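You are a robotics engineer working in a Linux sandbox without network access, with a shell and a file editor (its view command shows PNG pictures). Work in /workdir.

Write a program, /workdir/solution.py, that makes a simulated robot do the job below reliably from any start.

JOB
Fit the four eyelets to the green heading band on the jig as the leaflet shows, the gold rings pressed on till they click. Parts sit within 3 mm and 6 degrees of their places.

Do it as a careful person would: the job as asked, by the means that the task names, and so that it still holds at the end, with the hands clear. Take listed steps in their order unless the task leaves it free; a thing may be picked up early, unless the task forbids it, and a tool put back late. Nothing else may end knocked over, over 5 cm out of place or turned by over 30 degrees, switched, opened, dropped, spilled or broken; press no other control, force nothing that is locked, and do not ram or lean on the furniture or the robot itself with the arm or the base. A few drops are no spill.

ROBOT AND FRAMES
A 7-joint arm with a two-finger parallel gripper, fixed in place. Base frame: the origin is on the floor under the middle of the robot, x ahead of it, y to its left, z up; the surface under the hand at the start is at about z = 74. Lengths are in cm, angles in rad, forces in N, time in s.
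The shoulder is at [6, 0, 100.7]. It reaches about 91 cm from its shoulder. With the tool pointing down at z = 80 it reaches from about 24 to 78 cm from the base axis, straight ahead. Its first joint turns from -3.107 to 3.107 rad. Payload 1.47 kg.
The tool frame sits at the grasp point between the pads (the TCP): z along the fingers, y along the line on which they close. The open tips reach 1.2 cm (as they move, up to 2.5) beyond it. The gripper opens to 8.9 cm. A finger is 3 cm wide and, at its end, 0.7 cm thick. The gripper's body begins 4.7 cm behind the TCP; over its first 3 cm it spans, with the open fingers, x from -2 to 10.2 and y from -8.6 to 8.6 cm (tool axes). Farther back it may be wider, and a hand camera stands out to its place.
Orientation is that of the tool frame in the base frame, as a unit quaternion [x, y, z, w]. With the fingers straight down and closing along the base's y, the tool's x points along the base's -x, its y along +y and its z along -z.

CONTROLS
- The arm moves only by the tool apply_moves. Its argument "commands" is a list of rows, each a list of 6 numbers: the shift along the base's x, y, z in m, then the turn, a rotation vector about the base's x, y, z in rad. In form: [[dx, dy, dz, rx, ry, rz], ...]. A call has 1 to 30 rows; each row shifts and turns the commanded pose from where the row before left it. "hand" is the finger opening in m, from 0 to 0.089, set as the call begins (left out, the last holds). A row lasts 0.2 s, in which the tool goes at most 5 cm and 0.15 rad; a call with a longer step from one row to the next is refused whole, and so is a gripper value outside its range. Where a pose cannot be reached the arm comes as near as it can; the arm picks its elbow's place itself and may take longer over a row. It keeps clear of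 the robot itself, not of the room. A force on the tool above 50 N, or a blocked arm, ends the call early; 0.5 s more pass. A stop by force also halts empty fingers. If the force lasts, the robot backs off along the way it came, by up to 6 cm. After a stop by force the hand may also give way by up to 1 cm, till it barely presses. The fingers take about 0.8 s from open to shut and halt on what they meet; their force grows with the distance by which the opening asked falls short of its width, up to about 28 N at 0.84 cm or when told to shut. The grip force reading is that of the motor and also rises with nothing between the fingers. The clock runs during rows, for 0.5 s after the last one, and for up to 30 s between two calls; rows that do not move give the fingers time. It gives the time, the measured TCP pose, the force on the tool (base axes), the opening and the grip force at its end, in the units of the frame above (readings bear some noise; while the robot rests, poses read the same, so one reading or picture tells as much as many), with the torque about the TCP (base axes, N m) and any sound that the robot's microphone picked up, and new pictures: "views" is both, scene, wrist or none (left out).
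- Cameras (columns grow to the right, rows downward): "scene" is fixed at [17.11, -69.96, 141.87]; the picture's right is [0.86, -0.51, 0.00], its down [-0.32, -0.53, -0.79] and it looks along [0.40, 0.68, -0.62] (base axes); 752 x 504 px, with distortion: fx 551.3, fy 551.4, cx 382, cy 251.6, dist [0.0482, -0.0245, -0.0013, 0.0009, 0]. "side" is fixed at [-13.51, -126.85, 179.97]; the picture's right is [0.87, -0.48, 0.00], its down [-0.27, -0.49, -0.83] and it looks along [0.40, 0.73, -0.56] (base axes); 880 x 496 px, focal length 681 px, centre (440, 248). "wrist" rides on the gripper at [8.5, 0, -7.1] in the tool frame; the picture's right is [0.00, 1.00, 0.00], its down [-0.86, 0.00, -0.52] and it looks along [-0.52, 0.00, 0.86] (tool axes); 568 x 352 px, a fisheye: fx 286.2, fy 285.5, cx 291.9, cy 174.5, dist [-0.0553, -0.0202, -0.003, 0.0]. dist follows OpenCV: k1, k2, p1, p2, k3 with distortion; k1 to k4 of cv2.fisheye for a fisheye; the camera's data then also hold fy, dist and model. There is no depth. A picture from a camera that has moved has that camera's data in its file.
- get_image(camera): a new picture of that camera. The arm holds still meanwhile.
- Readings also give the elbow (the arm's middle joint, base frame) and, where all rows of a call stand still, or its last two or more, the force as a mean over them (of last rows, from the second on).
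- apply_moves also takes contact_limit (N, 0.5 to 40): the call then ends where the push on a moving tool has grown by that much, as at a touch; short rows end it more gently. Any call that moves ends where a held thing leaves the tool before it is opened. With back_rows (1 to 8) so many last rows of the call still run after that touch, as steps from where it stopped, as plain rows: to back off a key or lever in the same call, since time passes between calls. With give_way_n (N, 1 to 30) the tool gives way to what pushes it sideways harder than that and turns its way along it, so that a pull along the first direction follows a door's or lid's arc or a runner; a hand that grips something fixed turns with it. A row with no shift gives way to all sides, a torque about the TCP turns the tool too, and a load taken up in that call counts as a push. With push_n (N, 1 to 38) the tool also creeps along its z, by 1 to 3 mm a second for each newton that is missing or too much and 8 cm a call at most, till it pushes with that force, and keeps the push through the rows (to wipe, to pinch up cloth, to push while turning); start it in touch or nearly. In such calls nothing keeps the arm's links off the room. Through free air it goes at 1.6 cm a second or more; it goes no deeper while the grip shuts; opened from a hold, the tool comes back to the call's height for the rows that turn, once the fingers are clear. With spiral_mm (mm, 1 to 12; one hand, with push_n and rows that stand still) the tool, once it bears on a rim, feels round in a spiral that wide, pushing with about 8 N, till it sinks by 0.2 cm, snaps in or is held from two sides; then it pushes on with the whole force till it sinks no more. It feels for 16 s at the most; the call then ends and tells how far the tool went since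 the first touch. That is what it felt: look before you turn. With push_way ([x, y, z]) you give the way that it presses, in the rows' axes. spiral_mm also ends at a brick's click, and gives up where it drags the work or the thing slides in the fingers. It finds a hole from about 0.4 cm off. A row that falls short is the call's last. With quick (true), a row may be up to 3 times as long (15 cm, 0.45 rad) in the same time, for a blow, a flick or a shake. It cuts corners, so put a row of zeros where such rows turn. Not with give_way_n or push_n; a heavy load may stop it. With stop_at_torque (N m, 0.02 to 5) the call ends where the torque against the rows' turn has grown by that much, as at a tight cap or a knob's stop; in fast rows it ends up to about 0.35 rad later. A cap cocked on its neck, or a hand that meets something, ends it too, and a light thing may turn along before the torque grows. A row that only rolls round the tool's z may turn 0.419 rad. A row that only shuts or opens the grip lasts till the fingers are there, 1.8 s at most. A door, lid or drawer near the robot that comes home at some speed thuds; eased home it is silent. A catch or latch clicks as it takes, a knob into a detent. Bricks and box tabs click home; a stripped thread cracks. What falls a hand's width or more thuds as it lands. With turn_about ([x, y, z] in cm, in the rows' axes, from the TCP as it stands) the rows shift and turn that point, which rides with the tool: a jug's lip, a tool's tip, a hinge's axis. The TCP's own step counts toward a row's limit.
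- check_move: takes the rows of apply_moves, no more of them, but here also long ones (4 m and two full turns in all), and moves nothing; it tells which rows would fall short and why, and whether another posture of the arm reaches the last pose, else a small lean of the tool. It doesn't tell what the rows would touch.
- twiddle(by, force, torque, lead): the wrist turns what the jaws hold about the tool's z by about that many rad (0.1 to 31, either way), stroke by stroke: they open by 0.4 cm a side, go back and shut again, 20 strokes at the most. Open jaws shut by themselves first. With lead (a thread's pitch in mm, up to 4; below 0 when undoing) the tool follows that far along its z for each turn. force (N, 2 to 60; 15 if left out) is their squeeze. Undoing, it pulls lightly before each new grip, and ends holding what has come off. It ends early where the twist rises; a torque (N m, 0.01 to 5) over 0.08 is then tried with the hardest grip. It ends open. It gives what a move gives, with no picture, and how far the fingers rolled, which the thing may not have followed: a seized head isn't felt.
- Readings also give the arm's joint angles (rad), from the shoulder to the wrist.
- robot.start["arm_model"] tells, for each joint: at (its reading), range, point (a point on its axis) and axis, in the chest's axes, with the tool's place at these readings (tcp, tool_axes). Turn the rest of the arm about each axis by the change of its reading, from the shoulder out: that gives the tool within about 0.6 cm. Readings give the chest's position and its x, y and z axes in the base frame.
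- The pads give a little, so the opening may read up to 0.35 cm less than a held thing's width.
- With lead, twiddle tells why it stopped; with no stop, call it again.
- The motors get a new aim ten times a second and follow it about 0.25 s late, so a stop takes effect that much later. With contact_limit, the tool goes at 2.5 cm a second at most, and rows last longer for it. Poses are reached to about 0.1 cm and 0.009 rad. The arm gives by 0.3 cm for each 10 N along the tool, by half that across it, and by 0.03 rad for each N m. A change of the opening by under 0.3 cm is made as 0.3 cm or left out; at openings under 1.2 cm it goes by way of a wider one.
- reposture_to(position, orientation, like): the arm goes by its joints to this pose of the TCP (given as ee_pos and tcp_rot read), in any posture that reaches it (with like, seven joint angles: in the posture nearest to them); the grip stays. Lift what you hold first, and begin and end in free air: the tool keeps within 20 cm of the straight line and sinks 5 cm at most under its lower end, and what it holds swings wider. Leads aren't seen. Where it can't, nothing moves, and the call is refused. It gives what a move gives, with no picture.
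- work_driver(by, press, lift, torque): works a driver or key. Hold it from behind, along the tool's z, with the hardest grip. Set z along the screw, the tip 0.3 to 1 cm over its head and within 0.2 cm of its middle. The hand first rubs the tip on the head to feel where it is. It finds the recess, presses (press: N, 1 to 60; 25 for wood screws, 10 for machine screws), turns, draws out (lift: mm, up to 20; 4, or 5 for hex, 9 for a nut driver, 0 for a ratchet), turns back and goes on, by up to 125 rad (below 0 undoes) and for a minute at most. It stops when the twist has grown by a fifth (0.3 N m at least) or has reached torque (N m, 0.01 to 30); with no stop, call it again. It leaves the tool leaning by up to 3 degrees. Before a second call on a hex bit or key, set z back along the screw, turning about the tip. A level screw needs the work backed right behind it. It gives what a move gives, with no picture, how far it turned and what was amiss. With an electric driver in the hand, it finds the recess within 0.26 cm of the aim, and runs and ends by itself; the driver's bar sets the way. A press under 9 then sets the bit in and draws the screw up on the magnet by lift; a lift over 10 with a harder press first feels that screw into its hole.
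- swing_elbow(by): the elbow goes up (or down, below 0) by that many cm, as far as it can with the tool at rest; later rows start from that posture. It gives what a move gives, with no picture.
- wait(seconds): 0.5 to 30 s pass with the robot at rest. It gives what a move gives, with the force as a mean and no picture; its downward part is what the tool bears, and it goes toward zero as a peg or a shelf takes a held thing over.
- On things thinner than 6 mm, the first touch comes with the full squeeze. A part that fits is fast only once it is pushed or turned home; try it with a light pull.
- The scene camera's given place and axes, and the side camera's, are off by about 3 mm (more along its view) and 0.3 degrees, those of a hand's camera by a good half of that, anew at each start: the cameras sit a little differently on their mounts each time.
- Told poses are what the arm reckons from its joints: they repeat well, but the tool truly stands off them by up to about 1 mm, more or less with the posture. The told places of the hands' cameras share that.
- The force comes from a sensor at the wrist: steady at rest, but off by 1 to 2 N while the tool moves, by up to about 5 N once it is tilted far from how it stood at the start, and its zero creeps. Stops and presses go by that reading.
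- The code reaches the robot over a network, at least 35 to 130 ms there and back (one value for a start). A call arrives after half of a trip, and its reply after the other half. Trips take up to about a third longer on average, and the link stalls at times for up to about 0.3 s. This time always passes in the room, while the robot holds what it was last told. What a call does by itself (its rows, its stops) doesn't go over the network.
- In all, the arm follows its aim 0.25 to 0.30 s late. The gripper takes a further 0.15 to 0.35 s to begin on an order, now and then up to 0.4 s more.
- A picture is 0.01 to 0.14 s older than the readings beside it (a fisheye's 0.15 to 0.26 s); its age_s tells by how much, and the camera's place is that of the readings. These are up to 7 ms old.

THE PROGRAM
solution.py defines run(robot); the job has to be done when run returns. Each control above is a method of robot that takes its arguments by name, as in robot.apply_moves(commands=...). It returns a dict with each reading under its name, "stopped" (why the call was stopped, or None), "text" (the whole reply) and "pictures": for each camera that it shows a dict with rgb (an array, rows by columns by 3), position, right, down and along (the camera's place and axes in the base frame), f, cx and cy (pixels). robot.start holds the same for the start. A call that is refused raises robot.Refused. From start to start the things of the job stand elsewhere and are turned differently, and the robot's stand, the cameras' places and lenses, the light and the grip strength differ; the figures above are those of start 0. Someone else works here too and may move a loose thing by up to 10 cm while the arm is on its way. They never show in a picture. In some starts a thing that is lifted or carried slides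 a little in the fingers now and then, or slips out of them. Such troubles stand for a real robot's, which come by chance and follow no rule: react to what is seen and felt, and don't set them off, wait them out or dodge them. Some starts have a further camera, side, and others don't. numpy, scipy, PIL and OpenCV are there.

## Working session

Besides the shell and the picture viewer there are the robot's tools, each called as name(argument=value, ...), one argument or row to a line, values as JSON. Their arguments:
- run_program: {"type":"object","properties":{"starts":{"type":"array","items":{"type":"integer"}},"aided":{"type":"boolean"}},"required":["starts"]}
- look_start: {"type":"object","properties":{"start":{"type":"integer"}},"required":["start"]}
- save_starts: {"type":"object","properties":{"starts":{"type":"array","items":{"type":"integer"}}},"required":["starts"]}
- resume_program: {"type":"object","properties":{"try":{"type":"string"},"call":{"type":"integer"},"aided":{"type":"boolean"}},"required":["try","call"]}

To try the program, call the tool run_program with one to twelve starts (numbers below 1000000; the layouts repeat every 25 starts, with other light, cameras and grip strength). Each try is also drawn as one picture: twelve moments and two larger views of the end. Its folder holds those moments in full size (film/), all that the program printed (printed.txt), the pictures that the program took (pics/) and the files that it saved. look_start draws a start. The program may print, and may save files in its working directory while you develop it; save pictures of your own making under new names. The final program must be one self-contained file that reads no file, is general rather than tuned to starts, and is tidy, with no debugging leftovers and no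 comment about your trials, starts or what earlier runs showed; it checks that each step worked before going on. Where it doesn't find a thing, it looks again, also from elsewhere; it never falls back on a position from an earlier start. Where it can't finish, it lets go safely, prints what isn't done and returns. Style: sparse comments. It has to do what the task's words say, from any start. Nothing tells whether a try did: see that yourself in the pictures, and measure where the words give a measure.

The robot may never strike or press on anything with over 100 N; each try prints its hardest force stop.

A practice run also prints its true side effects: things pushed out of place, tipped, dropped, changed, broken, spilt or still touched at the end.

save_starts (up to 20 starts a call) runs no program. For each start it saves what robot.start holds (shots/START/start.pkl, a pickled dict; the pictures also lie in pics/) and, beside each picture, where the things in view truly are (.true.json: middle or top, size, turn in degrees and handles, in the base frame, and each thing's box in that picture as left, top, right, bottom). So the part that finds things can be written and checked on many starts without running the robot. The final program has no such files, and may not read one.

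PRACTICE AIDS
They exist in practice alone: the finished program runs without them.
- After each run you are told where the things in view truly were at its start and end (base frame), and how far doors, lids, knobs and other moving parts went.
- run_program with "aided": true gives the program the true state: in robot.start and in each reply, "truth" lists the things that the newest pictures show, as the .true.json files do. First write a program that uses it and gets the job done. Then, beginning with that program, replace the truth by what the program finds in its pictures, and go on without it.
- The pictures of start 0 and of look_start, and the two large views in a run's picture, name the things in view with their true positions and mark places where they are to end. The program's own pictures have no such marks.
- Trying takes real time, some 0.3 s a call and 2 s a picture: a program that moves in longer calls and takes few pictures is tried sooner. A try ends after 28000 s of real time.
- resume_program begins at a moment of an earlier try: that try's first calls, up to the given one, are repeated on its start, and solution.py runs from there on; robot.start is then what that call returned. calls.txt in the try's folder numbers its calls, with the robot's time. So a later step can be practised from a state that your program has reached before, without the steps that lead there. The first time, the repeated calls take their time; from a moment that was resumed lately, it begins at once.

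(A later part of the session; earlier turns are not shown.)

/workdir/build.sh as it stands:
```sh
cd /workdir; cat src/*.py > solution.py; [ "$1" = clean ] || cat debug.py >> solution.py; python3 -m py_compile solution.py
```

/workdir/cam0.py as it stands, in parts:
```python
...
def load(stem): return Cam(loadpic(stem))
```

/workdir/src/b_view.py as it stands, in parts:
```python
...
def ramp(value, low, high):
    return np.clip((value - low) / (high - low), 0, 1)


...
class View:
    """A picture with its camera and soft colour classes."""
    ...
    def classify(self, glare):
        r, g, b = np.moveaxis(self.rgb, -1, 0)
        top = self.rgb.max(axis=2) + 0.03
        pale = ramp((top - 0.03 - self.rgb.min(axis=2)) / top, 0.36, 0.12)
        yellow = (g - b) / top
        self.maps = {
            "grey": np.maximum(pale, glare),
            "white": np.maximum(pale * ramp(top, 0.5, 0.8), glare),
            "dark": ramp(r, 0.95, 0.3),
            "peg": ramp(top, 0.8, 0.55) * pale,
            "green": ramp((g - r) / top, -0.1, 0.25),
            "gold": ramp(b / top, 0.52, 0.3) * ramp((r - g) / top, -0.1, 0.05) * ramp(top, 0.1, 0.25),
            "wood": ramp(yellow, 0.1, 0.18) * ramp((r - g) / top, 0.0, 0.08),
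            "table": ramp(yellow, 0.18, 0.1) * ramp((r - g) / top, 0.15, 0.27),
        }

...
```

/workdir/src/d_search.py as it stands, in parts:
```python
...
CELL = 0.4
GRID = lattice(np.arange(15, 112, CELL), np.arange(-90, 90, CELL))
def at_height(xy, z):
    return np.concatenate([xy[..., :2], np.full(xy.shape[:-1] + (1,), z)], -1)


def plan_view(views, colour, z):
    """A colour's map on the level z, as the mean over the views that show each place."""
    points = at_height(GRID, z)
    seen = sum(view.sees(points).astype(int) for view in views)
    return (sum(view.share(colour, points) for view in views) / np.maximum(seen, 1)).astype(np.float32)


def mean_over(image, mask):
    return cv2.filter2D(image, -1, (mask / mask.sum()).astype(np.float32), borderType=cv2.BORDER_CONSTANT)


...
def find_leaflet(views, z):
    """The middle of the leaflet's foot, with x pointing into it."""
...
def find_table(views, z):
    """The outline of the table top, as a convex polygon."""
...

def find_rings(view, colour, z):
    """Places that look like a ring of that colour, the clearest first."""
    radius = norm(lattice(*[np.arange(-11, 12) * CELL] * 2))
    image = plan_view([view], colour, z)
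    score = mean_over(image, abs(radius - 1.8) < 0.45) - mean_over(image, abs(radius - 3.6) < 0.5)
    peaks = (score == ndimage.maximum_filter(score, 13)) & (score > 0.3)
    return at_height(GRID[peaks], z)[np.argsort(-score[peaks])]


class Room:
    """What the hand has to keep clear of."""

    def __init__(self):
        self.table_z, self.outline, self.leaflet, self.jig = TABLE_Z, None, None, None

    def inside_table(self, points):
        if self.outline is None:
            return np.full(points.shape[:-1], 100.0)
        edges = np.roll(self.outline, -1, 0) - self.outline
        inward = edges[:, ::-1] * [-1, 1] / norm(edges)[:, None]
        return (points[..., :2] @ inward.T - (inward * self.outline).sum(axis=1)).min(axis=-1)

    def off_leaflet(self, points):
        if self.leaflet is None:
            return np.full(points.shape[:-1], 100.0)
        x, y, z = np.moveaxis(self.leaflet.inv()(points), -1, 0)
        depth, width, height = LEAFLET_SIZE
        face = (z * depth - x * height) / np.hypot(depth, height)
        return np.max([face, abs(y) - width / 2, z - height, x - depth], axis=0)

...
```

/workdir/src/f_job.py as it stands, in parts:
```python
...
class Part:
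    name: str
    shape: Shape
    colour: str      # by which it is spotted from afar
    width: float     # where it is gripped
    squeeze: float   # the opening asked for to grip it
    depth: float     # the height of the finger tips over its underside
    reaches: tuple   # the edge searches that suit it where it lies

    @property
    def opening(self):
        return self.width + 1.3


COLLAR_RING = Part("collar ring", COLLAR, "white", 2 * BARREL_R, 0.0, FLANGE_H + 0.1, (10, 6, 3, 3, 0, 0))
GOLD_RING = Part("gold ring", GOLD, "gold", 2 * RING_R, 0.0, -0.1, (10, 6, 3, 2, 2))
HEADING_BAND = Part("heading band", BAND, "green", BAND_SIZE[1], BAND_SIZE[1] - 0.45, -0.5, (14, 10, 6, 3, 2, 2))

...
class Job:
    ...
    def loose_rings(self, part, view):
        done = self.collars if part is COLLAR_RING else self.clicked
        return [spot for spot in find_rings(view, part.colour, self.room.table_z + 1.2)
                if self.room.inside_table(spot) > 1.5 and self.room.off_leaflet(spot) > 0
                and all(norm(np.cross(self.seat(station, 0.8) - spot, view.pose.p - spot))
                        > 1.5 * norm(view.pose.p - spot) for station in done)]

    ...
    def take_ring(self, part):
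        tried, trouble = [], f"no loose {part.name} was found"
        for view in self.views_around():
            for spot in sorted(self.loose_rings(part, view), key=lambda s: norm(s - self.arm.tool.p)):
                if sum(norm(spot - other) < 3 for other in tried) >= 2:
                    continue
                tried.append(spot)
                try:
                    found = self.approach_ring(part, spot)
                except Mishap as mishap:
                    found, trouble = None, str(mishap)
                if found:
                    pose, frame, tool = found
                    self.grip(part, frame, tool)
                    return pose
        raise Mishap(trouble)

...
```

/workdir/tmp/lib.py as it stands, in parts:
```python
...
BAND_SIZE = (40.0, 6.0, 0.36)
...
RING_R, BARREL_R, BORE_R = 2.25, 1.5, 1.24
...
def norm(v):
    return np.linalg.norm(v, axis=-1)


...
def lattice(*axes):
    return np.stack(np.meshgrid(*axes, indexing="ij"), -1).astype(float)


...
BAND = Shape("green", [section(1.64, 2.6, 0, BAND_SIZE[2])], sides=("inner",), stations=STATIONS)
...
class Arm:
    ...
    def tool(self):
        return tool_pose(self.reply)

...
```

View /workdir/tmp/m.png

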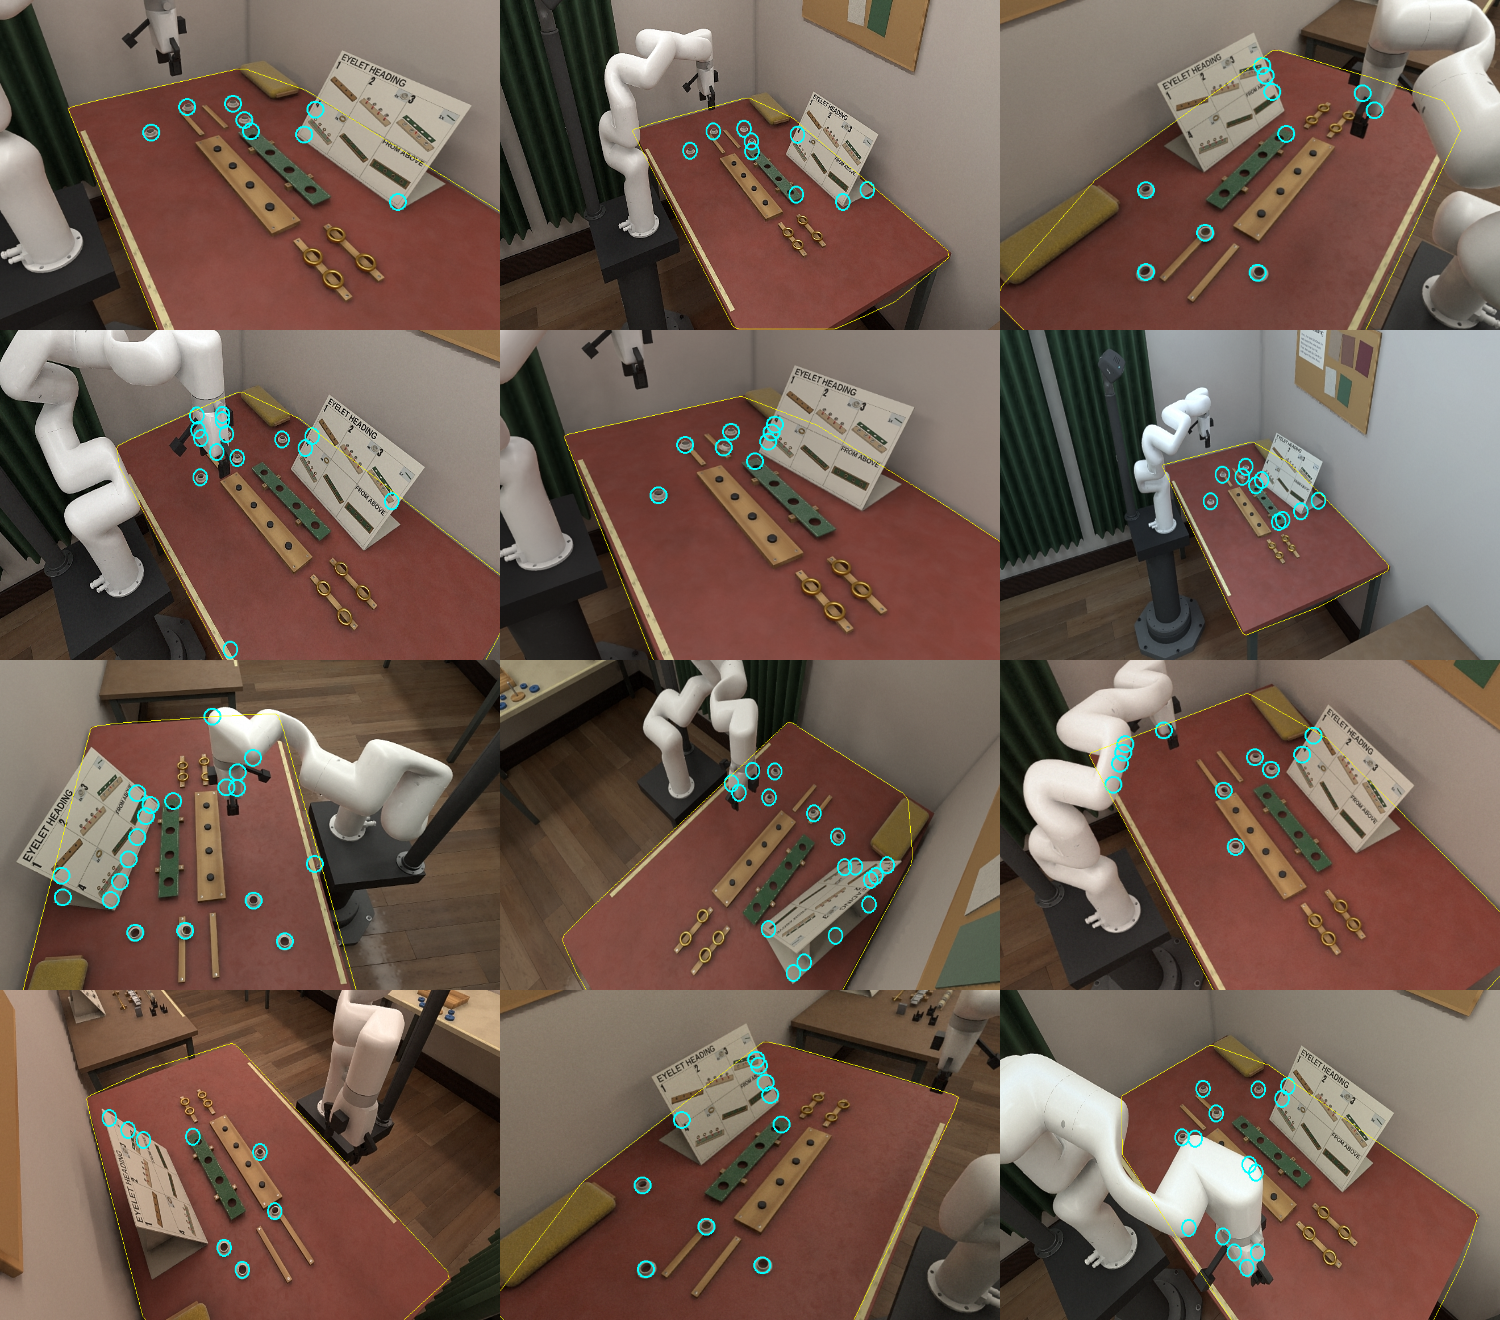

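```bash
cd /workdir && python3 - <<'E'
import re
p='src/b_view.py'; s=open(p).read()
s=s.replace('''        yellow = (g - b) / top
''','''        yellow, green = (g - b) / top, (g - r) / top
''').replace('''"white": np.maximum(pale * ramp(top, 0.5, 0.8), glare),''','''"white": np.maximum(pale * ramp(top, 0.5, 0.8) * ramp(green, 0.2, 0.1), glare),''').replace('ramp((g - r) / top, -0.1, 0.25)','ramp(green, -0.1, 0.25)')
open(p,'w').write(s)
p='src/d_search.py'; s=open(p).read()
a=s.index('def find_rings'); b=s.index('class Room')
s=s[:a]+'''def ring_scores(view, colour, z):
    x, y = np.moveaxis(lattice(*[np.arange(-14, 15) * CELL] * 2), -1, 0)
    radius, sector = np.hypot(x, y), np.round(np.arctan2(y, x) / np.pi * 3) % 6
    image = plan_view([view], colour, z)
    ring, around = (np.sort([mean_over(image, band & (sector == k)) for k in range(6)], axis=0)
                    for band in (abs(radius - 1.8) < 0.45, abs(radius - 4.3) < 1))
    return ring[:5].mean(axis=0) - around[3:].mean(axis=0)


def find_rings(view, colour, z):
    """Places that look like a ring of that colour, the clearest first."""
    score = ring_scores(view, colour, z)
    peaks = (score == ndimage.maximum_filter(score, 13)) & (score > 0.25)
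    return at_height(GRID[peaks], z)[np.argsort(-score[peaks])]


'''+s[b:]
open(p,'w').write(s)
E
cat > tmp/t1.py <<'E'
import sys; sys.path.insert(0,'/workdir')
from dev import *
for s in sorted(map(int,os.listdir('shots'))):
    st=pickle.load(open(f'shots/{s}/start.pkl','rb'))
    V={k:View(p,None,None,st if k=='wrist' else None) for k,p in st['pictures'].items()}
    room=Room(); fx=[v for k,v in V.items() if k!='wrist']
    room.outline=find_table(list(V.values()),74); room.leaflet=find_leaflet(fx,74)
    th={tuple(t['centre']):t for k in V for t in json.load(open(f'shots/{s}/pics/000_{k}.true.json'))['things']}
    out=''
    for k,v in V.items():
      for col,nm in (('white','collar ring'),('gold','face ring')):
        sc=ring_scores(v,col,75.2); pk=(sc==ndimage.maximum_filter(sc,13))&(sc>0.1)
        T=np.array([c for c,t in th.items() if t['name']==nm])
        tr=[];fa=[0]
        for p,q in zip(at_height(GRID[pk],75.2),sc[pk]):
            if room.inside_table(p)>1.5 and room.off_leaflet(p)>0: (tr if len(T) and norm((T-p)[:,:2]).min()<2.5 else fa).append(q)
        out+=f' | {k[:2]} {col[0]} {len(tr)} {min(tr+[1]):.2f}/{max(fa):.2f}'
    print(s,out)
E
python3 tmp/t1.py
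```

```text
0  | sc w 4 0.89/0.15 | sc g 4 0.58/0.13 | wr w 4 0.97/0.37 | wr g 3 0.40/0.25 | si w 4 0.91/0.16 | si g 4 0.49/0.00
1  | sc w 4 0.90/0.50 | sc g 4 0.63/0.22 | wr w 4 0.19/0.18 | wr g 4 0.62/0.11 | si w 4 0.10/0.31 | si g 4 0.44/0.00
2  | sc w 4 0.74/0.14 | sc g 4 0.59/0.11 | wr w 3 0.35/0.36 | wr g 4 0.47/0.00 | si w 4 0.84/0.34 | si g 4 0.57/0.19
3  | sc w 4 0.85/0.11 | sc g 4 0.61/0.00 | wr w 4 0.73/0.21 | wr g 4 0.52/0.21 | si w 4 0.83/0.11 | si g 4 0.32/0.00
4  | sc w 4 0.91/0.15 | sc g 4 0.51/0.00 | wr w 4 0.87/0.60 | wr g 3 0.42/0.28 | si w 4 0.26/0.26 | si g 4 0.45/0.00
5  | sc w 4 0.84/0.15 | sc g 4 0.50/0.17 | wr w 4 0.73/0.36 | wr g 4 0.53/0.00 | si w 4 0.81/0.29 | si g 4 0.45/0.16
6  | sc w 4 0.71/0.34 | sc g 4 0.50/0.21 | wr w 4 0.92/0.23 | wr g 4 0.62/0.13 | si w 4 0.85/0.33 | si g 4 0.52/0.22
7  | sc w 4 0.91/0.44 | sc g 4 0.29/0.25 | wr w 3 0.89/0.34 | wr g 4 0.56/0.00 | si w 4 0.79/0.41 | si g 4 0.24/0.19
8  | sc w 4 0.84/0.11 | sc g 4 0.53/0.24 | wr w 3 0.47/0.49 | wr g 4 0.62/0.36 | si w 4 0.85/0.12 | si g 4 0.51/0.18
9  | sc w 4 0.94/0.31 | sc g 4 0.33/0.00 | wr w 4 0.86/0.36 | wr g 4 0.18/0.23 | si w 4 0.79/0.34 | si g 4 0.45/0.27
10  | sc w 3 0.89/0.14 | sc g 4 0.52/0.23 | wr w 3 0.91/0.46 | wr g 4 0.51/0.27 | si w 4 0.23/0.30 | si g 4 0.44/0.00
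11  | sc w 4 0.90/0.40 | sc g 4 0.61/0.24 | wr w 4 0.87/0.15 | wr g 4 0.36/0.16 | si w 4 0.93/0.25 | si g 4 0.69/0.19
12  | sc w 4 0.93/0.14 | sc g 4 0.67/0.00 | wr w 4 0.94/0.29 | wr g 4 0.55/0.39 | si w 4 0.84/0.29 | si g 4 0.61/0.18
13  | sc w 4 0.91/0.14 | sc g 4 0.54/0.15 | wr w 4 0.18/0.11 | wr g 4 0.46/0.44 | si w 4 0.98/0.26 | si g 4 0.32/0.00
14  | sc w 4 0.87/0.33 | sc g 4 0.62/0.23 | wr w 4 0.96/0.13 | wr g 4 0.57/0.24 | si w 4 0.49/0.37 | si g 4 0.53/0.20
25  | sc w 3 0.96/0.28 | sc g 4 0.29/0.00 | wr w 3 0.96/0.31 | wr g 4 0.34/0.37 | si w 4 0.95/0.12 | si g 4 0.39/0.19
26  | sc w 4 0.88/0.00 | sc g 4 0.62/0.25 | wr w 2 0.93/0.83 | wr g 4 0.62/0.00 | si w 4 0.38/0.18 | si g 4 0.38/0.12
27  | sc w 4 0.89/0.13 | sc g 4 0.64/0.26 | wr w 2 0.99/0.16 | wr g 4 0.43/0.37 | si w 4 0.85/0.34 | si g 4 0.56/0.19
28  | sc w 4 0.88/0.30 | sc g 4 0.52/0.19 | wr w 3 0.79/0.49 | wr g 4 0.13/0.00 | si w 4 0.85/0.22 | si g 4 0.42/0.14
29  | sc w 4 0.88/0.15 | sc g 4 0.62/0.22 | wr w 4 0.55/0.40 | wr g 4 0.52/0.15 | si w 4 0.72/0.29 | si g 4 0.40/0.00
30  | sc w 4 0.91/0.43 | sc g 4 0.51/0.19 | wr w 4 0.85/0.45 | wr g 4 0.55/0.11 | si w 4 0.87/0.32 | si g 4 0.37/0.20
31  | sc w 4 0.88/0.14 | sc g 4 0.66/0.12 | wr w 4 0.99/0.36 | wr g 4 0.26/0.22 | si w 4 0.85/0.28 | si g 4 0.55/0.26
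32  | sc w 4 0.79/0.34 | sc g 4 0.48/0.17 | wr w 3 0.94/0.20 | wr g 4 0.53/0.35 | si w 3 0.74/0.34 | si g 4 0.52/0.12
33  | sc w 4 0.66/0.34 | sc g 4 0.66/0.18 | wr w 4 0.20/0.30 | wr g 4 0.37/0.27 | si w 4 0.85/0.35 | si g 4 0.51/0.11
34  | sc w 4 0.17/0.28 | sc g 4 0.49/0.14 | wr w 4 0.93/0.28 | wr g 4 0.47/0.33 | si w 4 0.81/0.30 | si g 4 0.39/0.17
35  | sc w 4 0.13/0.15 | sc g 4 0.60/0.18 | wr w 4 0.94/0.30 | wr g 4 0.25/0.25 | si w 4 0.13/0.17 | si g 4 0.56/0.11
36  | sc w 4 0.87/0.47 | sc g 4 0.59/0.18 | wr w 4 0.86/0.16 | wr g 3 0.53/0.00 | si w 3 0.95/0.26 | si g 4 0.46/0.19
37  | sc w 4 0.90/0.15 | sc g 4 0.59/0.00 | wr w 4 0.95/0.23 | wr g 4 0.27/0.21 | si w 4 0.94/0.16 | si g 4 0.42/0.00
38  | sc w 3 0.95/0.41 | sc g 4 0.31/0.13 | wr w 2 0.95/0.55 | wr g 4 0.60/0.12 | si w 3 0.90/0.33 | si g 4 0.50/0.25
39  | sc w 3 0.57/0.40 | sc g 4 0.54/0.20 | wr w 4 0.84/0.36 | wr g 4 0.59/0.23 | si w 4 0.89/0.37 | si g 4 0.40/0.19
51  | sc w 2 0.94/0.21 | sc g 4 0.48/0.11 | wr w 3 0.77/0.44 | wr g 4 0.60/0.00 | si w 3 0.87/0.16 | si g 4 0.50/0.26
53  | sc w 4 0.82/0.48 | sc g 4 0.40/0.00 | wr w 4 0.24/0.20 | wr g 4 0.41/0.21 | si w 4 0.84/0.22 | si g 4 0.52/0.00
58  | sc w 4 0.87/0.30 | sc g 4 0.39/0.12 | wr w 3 0.79/0.30 | wr g 4 0.63/0.00 | si w 4 0.82/0.17 | si g 4 0.45/0.16
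60  | sc w 4 0.10/0.11 | sc g 4 0.53/0.11 | wr w 4 0.86/0.45 | wr g 3 0.39/0.22 | si w 3 0.87/0.24 | si g 4 0.35/0.12
64  | sc w 4 0.95/0.35 | sc g 4 0.49/0.19 | wr w 2 0.81/0.35 | wr g 4 0.48/0.25 | si w 4 0.95/0.32 | si g 4 0.29/0.12
```

```bash
cd /workdir && python3 - <<'E'
p='src/d_search.py'; s=open(p).read()
a=s.index('def ring_scores'); b=s.index('class Room')
s=s[:a]+'''def find_rings(view, colour, z, least):
    """Places that look like a ring of that colour, the clearest first."""
    x, y = np.moveaxis(lattice(*[np.arange(-14, 15) * CELL] * 2), -1, 0)
    radius, sector = np.hypot(x, y), np.round(np.arctan2(y, x) / np.pi * 3) % 6
    image = plan_view([view], colour, z)
    ring, around = (np.sort([mean_over(image, band & (sector == k)) for k in range(6)], axis=0)
                    for band in (abs(radius - 1.8) < 0.45, abs(radius - 4.3) < 1))
    score = ring[:5].mean(axis=0) - around[3:].mean(axis=0)
    peaks = (score == ndimage.maximum_filter(score, 13)) & (score > least)
    return at_height(GRID[peaks], z)[np.argsort(-score[peaks])]


'''+s[b:]
open(p,'w').write(s)
p='src/f_job.py'; s=open(p).read()
s=s.replace('''    colour: str      # by which it is spotted from afar
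''','''    colour: str      # by which it is spotted from afar
    contrast: float  # how clearly it has to stand out
''').replace('"white", 2 * BARREL_R','"white", 0.45, 2 * BARREL_R').replace('"gold", 2 * RING_R','"gold", 0.28, 2 * RING_R').replace('"green", BAND_SIZE[1], BAND','"green", 0.45, BAND_SIZE[1], BAND')
s=s.replace("self.room.table_z + 1.2)","self.room.table_z + 1.2, part.contrast)")
s=s.replace("sorted(self.loose_rings(part, view), key=lambda s: norm(s - self.arm.tool.p))","self.loose_rings(part, view)")
open(p,'w').write(s)
E
sh build.sh
```

```text
(no output)
```

run_program(
  starts=[0],
)

```text
start 0: the program ran to its end; ended at 405 s after 270 calls; force stops 0; side effects: none; picture: runs/009_start0/film.png
truly, at the start (base frame, cm): collar ring middle [72.4, 28.0, 74.7], turned -176.0 degrees; collar ring middle [40.9, 36.4, 74.7], turned 6.0 degrees; collar ring middle [58.6, 46.5, 74.7], turned 36.0 degrees; collar ring middle [74.4, 40.4, 74.7], turned 58.0 degrees; heading band middle [68.2, 0.0, 75.8], turned -90.0 degrees; face ring middle [55.2, -32.7, 75.3], turned -80.0 degrees; face ring middle [55.2, -39.5, 75.3], turned -90.0 degrees; face ring middle [63.9, -30.4, 75.3], turned -94.0 degrees; face ring middle [64.2, -39.8, 75.3], turned -90.0 degrees
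truly, at the end (base frame, cm): collar ring middle [55.2, 5.0, 76.2], turned 170.0 degrees; collar ring middle [55.2, -15.0, 76.2], turned -58.0 degrees; collar ring middle [55.2, -4.9, 76.2], turned -13.0 degrees; collar ring middle [55.2, 15.0, 76.2], turned 52.0 degrees; heading band middle [55.1, 0.1, 76.1], turned -90.0 degrees; face ring middle [55.2, 15.0, 76.7], turned -9.0 degrees; face ring middle [55.2, -15.0, 76.7], turned -36.0 degrees; face ring middle [55.1, -4.9, 76.8], turned -21.0 degrees; face ring middle [55.2, 5.0, 76.7], turned -16.0 degrees; eyelet leaflet middle [92.8, -10.2, 87.3], turned -88.0 degrees
All four eyelets are fitted and have clicked.
snap@24; snap@24; snap@32; pop@1; snap@24 cpu 25
```

```bash
cd /workdir && grep -v "fit_level\|loose_rings\|measure_ring\|plan_grip" runs/009_start0/log.txt | cut -c1-260
```

```text
  25.0 feel  P[55.    0.4  78.54] ax[ 0.  0. -1.] h0.00 3 0.40  -> None | [55.03, 0.4, 78.62] F[0.1, -0.2, 0.1] w0.0 g22.6 
  27.8 feel  P[55.    0.4  76.44] ax[ 0.  0. -1.] h0.00 2.50 0.08  -> stopped in row 11: the force on the tool changed by as much  | [55.0, 0.42, 77.93] F[-0.4, -0.3, 0.7] w0.0 g22.0 
  47.9 survey   -> True jig P[55.14 -0.04 75.49] ax[0. 0. 1.] h1.57 leaf P[ 83.4 -10.4  74. ] ax[0. 0. 1.] h0.03 mount [0.12 0.18 0.12] table [ 19.8 -72.8] [105.4  70.8]
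  55.6 approach_ring  -> [P[40.84 36.34 73.95] ax[-0. -0.  1.] h-0.00, P[40.84 36.34 73.95] ax[-0. -0.  1.] h0.81, P[40.84 36.34 76.9 ] ax[ 0.  0. -1.] h0.81] 
  60.7 feel  P[40.84 36.34 76.9 ] ax[ 0.  0. -1.] h0.81 3.00 0.20  -> None | [40.86, 36.35, 76.92] F[0.2, -0.3, 0.1] w4.31 g0.1 
  62.3 set_opening  0.00  -> None | [40.87, 36.36, 76.94] F[0.2, -0.1, 0.2] w3.0 g27.4 
  62.3 check_hold  {'resting': True} -> [V20wr, 0.01] P[-0.03 -0.    2.99] ax[-0.01 -0.   -1.  ] h0.00 w3.0 last F(P[40.84 36.34 73.95] ax[-0. -0.  1.] h0.81 v[-0. -0.  0.  0. -0.] q0.70)
  64.0 grip  -> None J[0.581, 0.4, 0.227, 2.105, -0.138, 0.653, 0.094]
  70.1 check_hold   -> [V21wr, 0.10] P[-0.01  0.07  2.99] ax[ 0.01 -0.   -1.  ] h0.00 w3.0 last F(P[ 53.21 -14.5   78.84] ax[0.01 0.   1.  ] h-0.29 v[ 0.01  0.07  0.   -0.01  0.  ] q0.72)
  75.6 feel  P[ 55.15 -14.98  78.18] ax[ 0.01  0.   -1.  ] h-0.30  -> stopped in row 13: the force on the tool changed by as much  | [55.15, -14.98, 78.47] F[-0.4, -0.2, 0.4] w3.0 g28.5 
  75.6 lower_onto  P[ 55.14 -15.04  75.49] ax[0. 0. 1.] h-0.30 1.05 0.25 PEG  -> None h=-0.01 J[-0.051, 0.424, -0.253, 2.07, 0.173, 0.658, -0.119]
  77.0 set_opening  4.30  -> None | [55.15, -14.98, 78.47] F[-0.2, -0.3, 0.0] w4.28 g0.1 
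  79.9 collar_sits  V22wr -15.00  -> True 
  79.9 fit_collar   -> False 
  86.7 approach_ring  -> [P[58.56 46.44 73.94] ax[-0. -0.  1.] h-0.00, P[58.56 46.44 73.94] ax[-0. -0.  1.] h0.72, P[58.57 46.45 77.03] ax[ 0.07  0.07 -1.  ] h0.72] 
  91.7 feel  P[58.57 46.45 77.03] ax[ 0.07  0.07 -1.  ] h0.72 3.00 0.20  -> None | [58.59, 46.44, 77.01] F[0.2, -0.1, 0.0] w4.23 g0.0 
  93.3 set_opening  0.00  -> None | [58.59, 46.45, 77.04] F[0.2, -0.1, 0.6] w3.0 g28.2 
  93.3 check_hold  {'resting': True} -> [V27wr, 0.04] P[-0.37 -0.02  3.08] ax[ 0.09  0.01 -1.  ] h0.00 w3.0 last F(P[58.54 46.41 73.93] ax[-0. -0.  1.] h0.72 v[-0.03 -0.02  0.    0.   -0.  ] q0.71)
  95.0 grip  -> None J[0.639, 0.953, 0.138, 1.171, -0.145, 0.929, 0.072]
 101.0 check_hold   -> [V28wr, 0.08] P[-0.4   0.02  3.08] ax[ 0.11  0.01 -0.99] h0.00 w3.0 last F(P[52.74 -4.88 78.88] ax[ 0.02 -0.01  1.  ] h-0.10 v[-0.03  0.03 -0.   -0.02 -0.  ] q0.76)
 104.8 feel  P[55.18 -5.   78.3 ] ax[ 0.11 -0.02 -0.99] h-0.10  -> stopped in row 9: the force on the tool changed by as much a | [55.14, -5.02, 79.2] F[-0.4, -0.1, 0.2] w3.0 g27.4 
 106.6 press  7 {'give_way_n': 1.5} -> None | [55.12, -5.02, 78.52] F[-3.4, -0.3, 7.6] w3.0 g28.3 
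 106.6 lower_onto  P[55.14 -5.04 75.49] ax[0. 0. 1.] h-0.10 1.05 0.25 PEG  -> None h=-0.08 J[0.037, 0.321, -0.134, 2.257, 0.089, 0.457, -0.063]
 108.4 press  1 {'give_way_n': 1.5} -> None | [55.03, -5.0, 78.53] F[-0.4, -0.1, 2.8] w3.0 g28.3 
 110.0 set_opening  4.30  -> None | [55.04, -5.0, 78.46] F[0.0, 0.1, 0.3] w4.31 g0.1 
 112.6 collar_sits  V29wr -5.00  -> True 
 112.6 fit_collar   -> False 
 121.9 approach_ring  -> [P[72.34 27.89 73.96] ax[-0. -0.  1.] h-0.00, P[72.34 27.89 73.96] ax[-0. -0.  1.] h0.40, P[72.35 27.9  77.04] ax[ 0.09  0.04 -1.  ] h0.40] 
 126.8 feel  P[72.35 27.9  77.04] ax[ 0.09  0.04 -1.  ] h0.40 3.00 0.20  -> None | [72.35, 27.95, 77.09] F[-0.1, -0.1, 0.3] w4.28 g0.1 
 129.0 set_opening  0.00  -> None | [72.35, 27.96, 77.12] F[0.0, -0.1, 0.3] w2.97 g27.6 
 129.0 check_hold  {'resting': True} -> [V36wr, 0.05] P[-0.36  0.05  3.14] ax[ 0.1 -0.  -1. ] h-0.00 w2.97 last F(P[72.32 27.91 73.96] ax[-0. -0.  1.] h0.40 v[-0.    0.05  0.    0.   -0.  ] q0.74)
 130.7 grip  -> None J[0.318, 1.047, 0.15, 0.995, -0.148, 1.009, 0.063]
 135.3 check_hold   -> [V37wr, 0.06] P[-0.39  0.05  3.14] ax[ 0.11 -0.   -0.99] h-0.00 w2.97 last F(P[52.58  4.65 78.7 ] ax[0.02 0.   1.  ] h0.10 v[-0.03  0.    0.   -0.01  0.  ] q0.71)
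 139.1 feel  P[55.2   4.99 78.36] ax[ 0.11  0.02 -0.99] h0.10  -> stopped in row 9: the force on the tool changed by as much a | [55.16, 5.01, 79.27] F[0.0, -0.2, 0.2] w2.97 g28.0 
 140.9 press  7 {'give_way_n': 1.5} -> None | [55.08, 4.97, 78.66] F[0.5, -0.2, 0.5] w2.97 g27.9 
 140.9 lower_onto  P[55.14  4.96 75.49] ax[0. 0. 1.] h0.10 1.05 0.25 PEG  -> None h=0.00 J[0.026, 0.312, 0.073, 2.26, -0.045, 0.457, 0.035]
 142.5 set_opening  4.30  -> None | [55.08, 4.97, 78.65] F[-0.1, 0.0, 0.2] w4.28 g0.0 
 145.1 collar_sits  V38wr 5.00  -> True 
 145.1 fit_collar   -> False 
 154.5 approach_ring  -> [P[74.38 40.41 74.78] ax[-0.15 -0.06 -0.99] h-0.00, P[74.18 40.33 73.44] ax[0.15 0.06 0.99] h0.36, P[74.13 40.31 76.86] ax[ 0.4   0.15 -0.91] h0.36] 
 159.7 feel  P[74.13 40.31 76.86] ax[ 0.4   0.15 -0.91] h0.36 3.00 0.20  -> None | [74.16, 40.33, 76.96] F[0.1, 0.2, 1.5] w4.28 g0.1 
 161.8 set_opening  0.00  -> None | [74.25, 40.36, 77.31] F[-0.1, 0.1, 5.0] w3.0 g28.3 
 161.8 check_hold  {'resting': True} -> [V45wr, 0.64] P[-1.34  0.02  3.46] ax[ 0.46 -0.01 -0.89] h0.00 w3.0 last F(P[74.5  40.46 73.61] ax[0.04 0.01 1.  ] h0.36 v[ 0.39  0.02 -0.    0.12  0.  ] q0.74)
 163.5 grip  -> None J[0.463, 1.127, 0.154, 0.99, -0.337, 0.616, 0.372]
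 168.4 check_hold   -> [V46wr, 0.02] P[-1.33  0.01  3.46] ax[ 0.47 -0.01 -0.89] h0.00 w3.0 last F(P[51.44 13.8  78.72] ax[ 0. -0.  1.] h0.29 v[ 0.01 -0.   -0.   -0.   -0.  ] q0.56)
 173.7 feel  P[54.73 14.82 78.87] ax[ 0.44  0.14 -0.89] h0.30  -> stopped in row 11: the force on the tool changed by as much  | [54.71, 14.85, 79.5] F[0.3, 0.0, -0.2] w3.0 g28.4 
 175.5 press  7 {'give_way_n': 1.5} -> None | [54.64, 14.8, 78.81] F[-1.3, -0.2, 5.3] w3.0 g27.9 
 175.5 lower_onto  P[55.14 14.96 75.49] ax[0. 0. 1.] h0.30 1.05 0.25 PEG  -> None h=-0.37 J[0.265, 0.319, -0.052, 2.475, -0.41, -0.147, 0.344]
 177.3 press  1 {'give_way_n': 1.5} -> None | [54.61, 14.76, 78.81] F[0.0, 0.2, 2.7] w3.0 g28.2 
 178.7 set_opening  4.30  -> None | [54.59, 14.75, 78.7] F[0.2, 0.2, -0.5] w4.31 g0.0 
 182.4 collar_sits  V47wr 15.00  -> True 
 182.4 fit_collar   -> False 
 184.1 collar_sits  V48wr 5.00  -> True 
 184.1 collar_sits  V48wr 15.00  -> True 
 186.4 collar_sits  V49wr -15.00  -> True 
 186.4 collar_sits  V49wr -5.00  -> True 
 186.4 fit_collar   -> True 
 202.1 feel  P[68.17 -0.01 77.21] ax[-0. -0. -1.] h-1.57 3.00 0.20  -> None | [68.17, 0.02, 77.17] F[0.1, -0.3, 0.2] w7.25 g0.1 
 204.2 set_opening  5.55  -> None | [68.17, 0.03, 77.3] F[-0.4, -0.1, 3.3] w5.99 g10.9 
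 204.2 check_hold  {'resting': True} -> [V55wr, 0.07] P[0.06 0.06 1.7 ] ax[-0.  0. -1.] h0.00 w5.99 last F(P[68.1  -0.02 75.6 ] ax[0. 0. 1.] h-1.57 v[0.02 0.06 0.   0.   0.  ] q0.95)
 205.9 grip  -> None J[0.035, 0.723, -0.047, 1.534, 0.042, 0.89, 1.545]
 209.3 check_hold   -> [V56wr, 0.03] P[0.05 0.08 1.7 ] ax[ 0.  0. -1.] h0.00 w5.99 last F(P[55.13  0.02 79.16] ax[ 0. -0.  1.] h-1.57 v[-0.01  0.02 -0.   -0.    0.  ] q0.88)
 213.7 feel  P[55.23  0.01 77.28] ax[-0. -0. -1.] h-1.57  -> stopped in row 13: the force on the tool changed by as much  | [55.26, -0.0, 77.64] F[-0.1, -0.5, 0.9] w5.99 g10.7 
 213.7 lower_onto  P[55.14 -0.04 75.88] ax[0. 0. 1.] h-1.57 0.97 0.35  -> None h=0.06 J[0.024, 0.379, -0.024, 2.154, 0.016, 0.607, 1.56]
 215.1 set_opening  7.30  -> None | [55.26, -0.0, 77.64] F[0.0, -0.6, 0.5] w7.31 g0.0 
 220.3 band_sits  V57wr 5.00  -> True 
 220.3 band_sits  V57wr 15.00  -> True 
 222.6 band_sits  V58wr -15.00  -> True 
 222.6 band_sits  V58wr -5.00  -> True 
 222.6 lay_band   -> True 
 227.6 approach_ring  -> [P[ 55.17 -32.75  74.95] ax[ 0. -0.  1.] h0.00, P[ 55.17 -32.75  74.95] ax[ 0. -0.  1.] h-0.94, P[ 55.17 -32.75  77.2 ] ax[-0.  0. -1.] h-0.94] 
 232.6 feel  P[ 55.17 -32.75  77.2 ] ax[-0.  0. -1.] h-0.94 3.00 0.20  -> None | [55.21, -32.78, 77.22] F[-0.2, -0.5, 0.3] w5.8 g0.0 
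 234.2 set_opening  0.00  -> None | [55.21, -32.78, 77.24] F[-0.2, -0.5, 0.3] w4.48 g27.6 
 234.2 check_hold  {'resting': True} -> [V62wr, 0.07] P[-0.03  0.07  2.29] ax[-0.    0.01 -1.  ] h-0.00 w4.48 last F(P[ 55.12 -32.8   74.95] ax[-0.  0.  1.] h-0.94 v[ 0.01  0.07  0.    0.   -0.  ] q0.67)
 236.0 grip  -> None J[-0.464, 0.63, -0.141, 1.703, 0.103, 0.82, 0.288]
 241.6 check_hold   -> [V63wr, 0.10] P[-0.07 -0.02  2.29] ax[-0.01  0.01 -1.  ] h-0.00 w4.48 last F(P[53.45 14.57 79.6 ] ax[-0.   -0.01  1.  ] h0.30 v[-0.04 -0.08  0.    0.    0.  ] q0.92)
 245.2 feel  P[55.2  14.95 78.23] ax[-0.01 -0.01 -1.  ] h0.29  -> stopped in row 8: the force on the tool changed by as much a | [55.34, 15.01, 78.75] F[0.0, -0.5, 0.7] w4.48 g27.2 
 245.2 lower_onto  P[55.14 14.96 76.24] ax[0. 0. 1.] h0.30 0.61 0.27 RIM  -> None h=0.22 J[0.079, 0.429, 0.227, 2.044, -0.159, 0.693, 0.115]
 246.6 set_opening  5.80  -> None | [55.34, 15.01, 78.74] F[-0.1, -0.3, 0.2] w5.77 g0.0 
 250.5 set_opening  0  -> None | [55.21, 14.98, 78.98] F[0.1, -0.6, 0.2] w4.48 g27.6 
 252.7 press  15 8 {'give_way_n': 2} -> None | [55.23, 14.97, 78.93] F[-1.5, -0.5, 14.5] w4.48 g27.7 
 254.9    STOP/HEARD None | [55.21, 14.98, 78.63] F[-2.4, -0.6, 23.2] w4.48 g28.2 snap
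 254.9 press  24 8 {'give_way_n': 2} -> None | [55.21, 14.98, 78.63] F[-2.4, -0.6, 23.2] w4.48 g28.2 snap
 256.7 press  1 {'give_way_n': 1.5} -> None | [55.12, 14.95, 78.66] F[1.4, 0.2, 3.0] w4.48 g27.6 
 258.5 set_opening  5.80  -> None | [54.99, 14.93, 78.45] F[0.3, -0.4, 0.4] w5.77 g0.0 
 258.5 press_home  P[55.25 14.99 76.24] ax[0. 0. 1.] h0.30  -> True 
 260.1 let_go   -> None 
 260.1 fit_gold_ring   -> False 
 267.1 approach_ring  -> [P[ 64.13 -39.79  74.83] ax[ 0. -0.  1.] h0.00, P[ 64.13 -39.79  74.83] ax[ 0. -0.  1.] h-1.12, P[ 64.14 -39.81  77.21] ax[ 0.04 -0.09 -1.  ] h-1.12] 
 272.9 feel  P[ 64.14 -39.81  77.21] ax[ 0.04 -0.09 -1.  ] h-1.12 3.00 0.20  -> None | [64.12, -39.78, 77.19] F[0.1, -0.3, 0.5] w5.77 g0.1 
 275.0 set_opening  0.00  -> None | [64.11, -39.8, 77.22] F[0.1, -0.5, 0.4] w4.48 g28.0 
 275.0 check_hold  {'resting': True} -> [V68wr, 0.13] P[-0.32  0.05  2.38] ax[ 0.12  0.   -0.99] h-0.00 w4.48 last F(P[ 64.03 -39.75  74.82] ax[ 0.01 -0.02  1.  ] h-1.12 v[-0.08  0.05 -0.   -0.02  0.  ] q0.68)
 276.7 grip  -> None J[-0.447, 0.988, -0.236, 1.112, 0.171, 0.977, 0.464]
 282.4 check_hold   -> [V69wr, 0.08] P[-0.39  0.04  2.38] ax[ 0.11  0.   -0.99] h-0.00 w4.48 last F(P[52.67  4.75 79.53] ax[-0.   -0.01  1.  ] h0.10 v[-0.08 -0.01 -0.    0.    0.  ] q0.93)
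 287.5 feel  P[55.2   5.02 78.35] ax[ 0.11  0.01 -0.99] h0.10  -> stopped in row 10: the force on the tool changed by as much  | [55.21, 5.06, 78.78] F[-0.1, -0.3, 0.7] w4.48 g27.9 
 287.5 lower_onto  P[55.14  4.96 76.24] ax[0. 0. 1.] h0.10 0.61 0.27 RIM  -> None h=0.13 J[0.012, 0.314, 0.087, 2.251, -0.059, 0.466, 0.047]
 288.9 set_opening  5.80  -> None | [55.21, 5.06, 78.77] F[0.2, -0.4, 0.1] w5.77 g0.0 
 294.3 set_opening  0  -> None | [55.08, 4.99, 78.95] F[0.1, -0.4, 0.3] w4.48 g27.5 
 296.4 press  15 8 {'give_way_n': 2} -> None | [55.17, 5.0, 78.92] F[-1.4, -0.8, 14.8] w4.48 g27.6 
 298.6 press  24 8 {'give_way_n': 2} -> None | [55.23, 5.0, 78.63] F[-2.1, -0.5, 23.9] w4.48 g27.8 
 300.8 press  32 8 {'give_way_n': 2} -> None | [55.23, 5.0, 78.61] F[-0.3, -0.5, 30.5] w4.48 g29.0 
 303.0 press  38 8 {'give_way_n': 2} -> None | [55.24, 5.0, 78.59] F[-2.7, -0.5, 39.1] w4.48 g27.7 
 304.8 press  1 {'give_way_n': 1.5} -> None | [55.06, 4.96, 78.63] F[1.7, -0.5, 3.9] w4.48 g28.0 
 306.2 set_opening  5.80  -> None | [54.82, 5.0, 78.41] F[0.3, 0.8, 2.0] w5.8 g0.6 
 309.8 set_opening  3.10  -> None | [55.14, 4.99, 80.43] F[0.1, -0.2, 0.1] w3.08 g0.1 
 311.8 feel  P[55.09  5.01 78.99] ax[ 0.  0. -1.] h0.10  -> stopped in row 7: the force on the tool changed by as much a | [55.17, 4.94, 79.68] F[0.1, -0.5, 0.5] w3.08 g0.0 
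 314.0 press  15 8 {'give_way_n': 2} -> None | [55.33, 4.95, 79.64] F[-1.6, -0.7, 14.5] w3.11 g1.6 
 316.9    STOP/HEARD None | [55.38, 4.88, 79.51] F[-3.7, -2.0, 28.0] w3.11 g6.0 snap
 316.9 press  24 8 {'give_way_n': 2} -> None | [55.38, 4.88, 79.51] F[-3.7, -2.0, 28.0] w3.11 g6.0 snap
 317.6    STOP/HEARD stopped in row 1: the held thing left the tool; the commanded pose is now the measured one | [55.36, 4.88, 79.59] F[0.2, 0.1, 0.2] w3.05 g0.0 
 317.6 press  1 {'give_way_n': 1.5} -> None | [55.36, 4.88, 79.59] F[0.2, 0.1, 0.2] w3.05 g0.0 
 317.6 press_home  P[55.09  5.01 76.24] ax[0. 0. 1.] h0.10  -> True 
 319.0 let_go   -> None 
 319.0 fit_gold_ring   -> False 
 325.5 approach_ring  -> [P[ 63.87 -30.39  74.85] ax[ 0. -0.  1.] h0.00, P[ 63.87 -30.39  74.85] ax[ 0. -0.  1.] h-1.36, P[ 63.87 -30.39  77.1 ] ax[-0.  0. -1.] h-1.36] 
 330.4 feel  P[ 63.87 -30.39  77.1 ] ax[-0.  0. -1.] h-1.36 3.00 0.20  -> None | [63.91, -30.42, 77.1] F[0.1, -0.3, 0.3] w5.8 g0.1 
 332.5 set_opening  0.00  -> None | [63.91, -30.43, 77.12] F[0.1, -0.4, 0.5] w4.37 g27.9 
 332.5 check_hold  {'resting': True} -> [V74wr, 0.06] P[-0.04  0.06  2.27] ax[-0.  0. -1.] h-0.00 w4.37 last F(P[ 63.84 -30.4   74.85] ax[-0.  0.  1.] h-1.36 v[-0.    0.06  0.    0.   -0.  ] q0.70)
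 334.2 grip  -> None J[-0.288, 0.859, -0.283, 1.335, 0.258, 0.984, 0.738]
 338.8 check_hold   -> [V75wr, 0.07] P[-0.09  0.03  2.27] ax[ 0.01  0.   -1.  ] h-0.00 w4.37 last F(P[53.26 -4.82 79.5 ] ax[ 0.01 -0.01  1.  ] h-0.10 v[-0.05 -0.03 -0.   -0.01 -0.  ] q0.92)
 342.6 feel  P[55.19 -5.02 78.21] ax[ 0.01 -0.   -1.  ] h-0.11  -> stopped in row 10: the force on the tool changed by as much  | [55.18, -4.95, 78.65] F[0.2, -0.7, 0.8] w4.37 g27.3 
 342.6 lower_onto  P[55.14 -5.04 76.24] ax[0. 0. 1.] h-0.10 0.61 0.27 RIM  -> None h=0.14 J[-0.063, 0.356, -0.037, 2.154, 0.021, 0.623, -0.012]
 344.0 set_opening  5.80  -> None | [55.18, -4.95, 78.64] F[0.1, -0.3, 0.1] w5.77 g0.0 
 347.9 set_opening  0  -> None | [55.11, -4.95, 78.99] F[0.1, -0.4, 0.3] w4.37 g27.5 
 350.1 press  15 8 {'give_way_n': 2} -> None | [55.22, -5.0, 78.97] F[-1.3, -0.3, 15.4] w4.37 g27.5 
 352.3 press  24 8 {'give_way_n': 2} -> None | [55.26, -4.98, 78.64] F[-1.9, -0.3, 24.0] w4.37 g27.7 
 354.5    STOP/HEARD None | [55.24, -4.99, 78.58] F[-1.2, -1.2, 30.6] w4.37 g27.9 snap
 354.5 press  32 8 {'give_way_n': 2} -> None | [55.24, -4.99, 78.58] F[-1.2, -1.2, 30.6] w4.37 g27.9 snap
 356.3    STOP/HEARD None | [55.11, -4.99, 78.68] F[1.2, -0.6, 3.6] w4.37 g28.0 pop
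 356.3 press  1 {'give_way_n': 1.5} -> None | [55.11, -4.99, 78.68] F[1.2, -0.6, 3.6] w4.37 g28.0 pop
 357.7 set_opening  5.80  -> None | [54.88, -4.95, 78.43] F[0.3, -0.5, 0.3] w5.77 g0.1 
 357.7 press_home  P[55.11 -4.98 76.24] ax[0. 0. 1.] h-0.10  -> True 
 359.3 let_go   -> None 
 359.3 fit_gold_ring   -> False 
 365.3 approach_ring  -> [P[ 55.13 -39.51  74.83] ax[ 0. -0.  1.] h0.00, P[ 55.13 -39.51  74.83] ax[ 0. -0.  1.] h-1.20, P[ 55.13 -39.51  77.08] ax[-0.  0. -1.] h-1.20] 
 372.1 feel  P[ 55.13 -39.51  77.08] ax[-0.  0. -1.] h-1.20 3.00 0.20  -> None | [55.18, -39.45, 77.08] F[-0.2, -0.4, 0.2] w5.77 g0.1 
 374.2 set_opening  0.00  -> None | [55.14, -39.48, 77.12] F[0.3, -0.9, 2.6] w4.45 g28.0 
 374.2 check_hold  {'resting': True} -> [V80wr, 0.06] P[-0.01  0.05  2.29] ax[ 0. -0. -1.] h0.00 w4.45 last F(P[ 55.09 -39.49  74.83] ax[ 0. -0.  1.] h-1.20 v[-0.03  0.05 -0.   -0.   -0.  ] q0.69)
 375.9 grip  -> None J[-0.428, 0.778, -0.33, 1.489, 0.291, 0.922, 0.356]
 380.1 check_hold   -> [V81wr, 0.09] P[-0.08  0.04  2.29] ax[ 0.01 -0.   -1.  ] h0.00 w4.45 last F(P[ 53.42 -14.49  79.54] ax[ 0.01 -0.    1.  ] h-0.30 v[-0.07 -0.01 -0.   -0.01 -0.  ] q0.93)
 384.0 feel  P[ 55.15 -15.05  78.24] ax[ 0.01 -0.   -1.  ] h-0.30  -> stopped in row 10: the force on the tool changed by as much  | [55.17, -15.09, 78.61] F[-0.1, -0.5, 0.6] w4.45 g27.6 
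 384.0 lower_onto  P[ 55.14 -15.04  76.24] ax[0. 0. 1.] h-0.30 0.61 0.27 RIM  -> None h=0.07 J[-0.162, 0.414, -0.138, 2.068, 0.091, 0.658, -0.065]
 385.4 set_opening  5.80  -> None | [55.17, -15.09, 78.61] F[0.0, -0.5, 0.1] w5.85 g0.0 
 388.5 set_opening  0  -> None | [55.07, -15.08, 78.97] F[-0.2, -0.5, 0.2] w4.45 g27.9 
 390.7 press  15 8 {'give_way_n': 2} -> None | [55.14, -15.07, 78.9] F[-2.1, 0.1, 15.3] w4.45 g28.0 
 392.9    STOP/HEARD None | [55.13, -15.05, 78.63] F[-3.7, 1.4, 24.8] w4.45 g27.8 snap
 392.9 press  24 8 {'give_way_n': 2} -> None | [55.13, -15.05, 78.63] F[-3.7, 1.4, 24.8] w4.45 g27.8 snap
 394.7 press  1 {'give_way_n': 1.5} -> None | [55.05, -14.99, 78.66] F[2.5, -0.6, 2.3] w4.45 g28.4 
 396.3 set_opening  5.80  -> None | [54.89, -14.93, 78.4] F[-0.2, -0.6, 0.4] w5.85 g0.1 
 396.3 press_home  P[ 55.1  -15.11  76.24] ax[0. 0. 1.] h-0.30  -> True 
 397.9 let_go   -> None 
 397.9 fit_gold_ring   -> False 
 400.3 gold_sits  V82wr 5.00  -> True 
 400.3 gold_sits  V82wr 15.00  -> True 
 402.6 gold_sits  V83wr -15.00  -> True 
 402.6 gold_sits  V83wr -5.00  -> True 
 402.6 fit_gold_ring   -> True 
 403.7 let_go   -> None 
```

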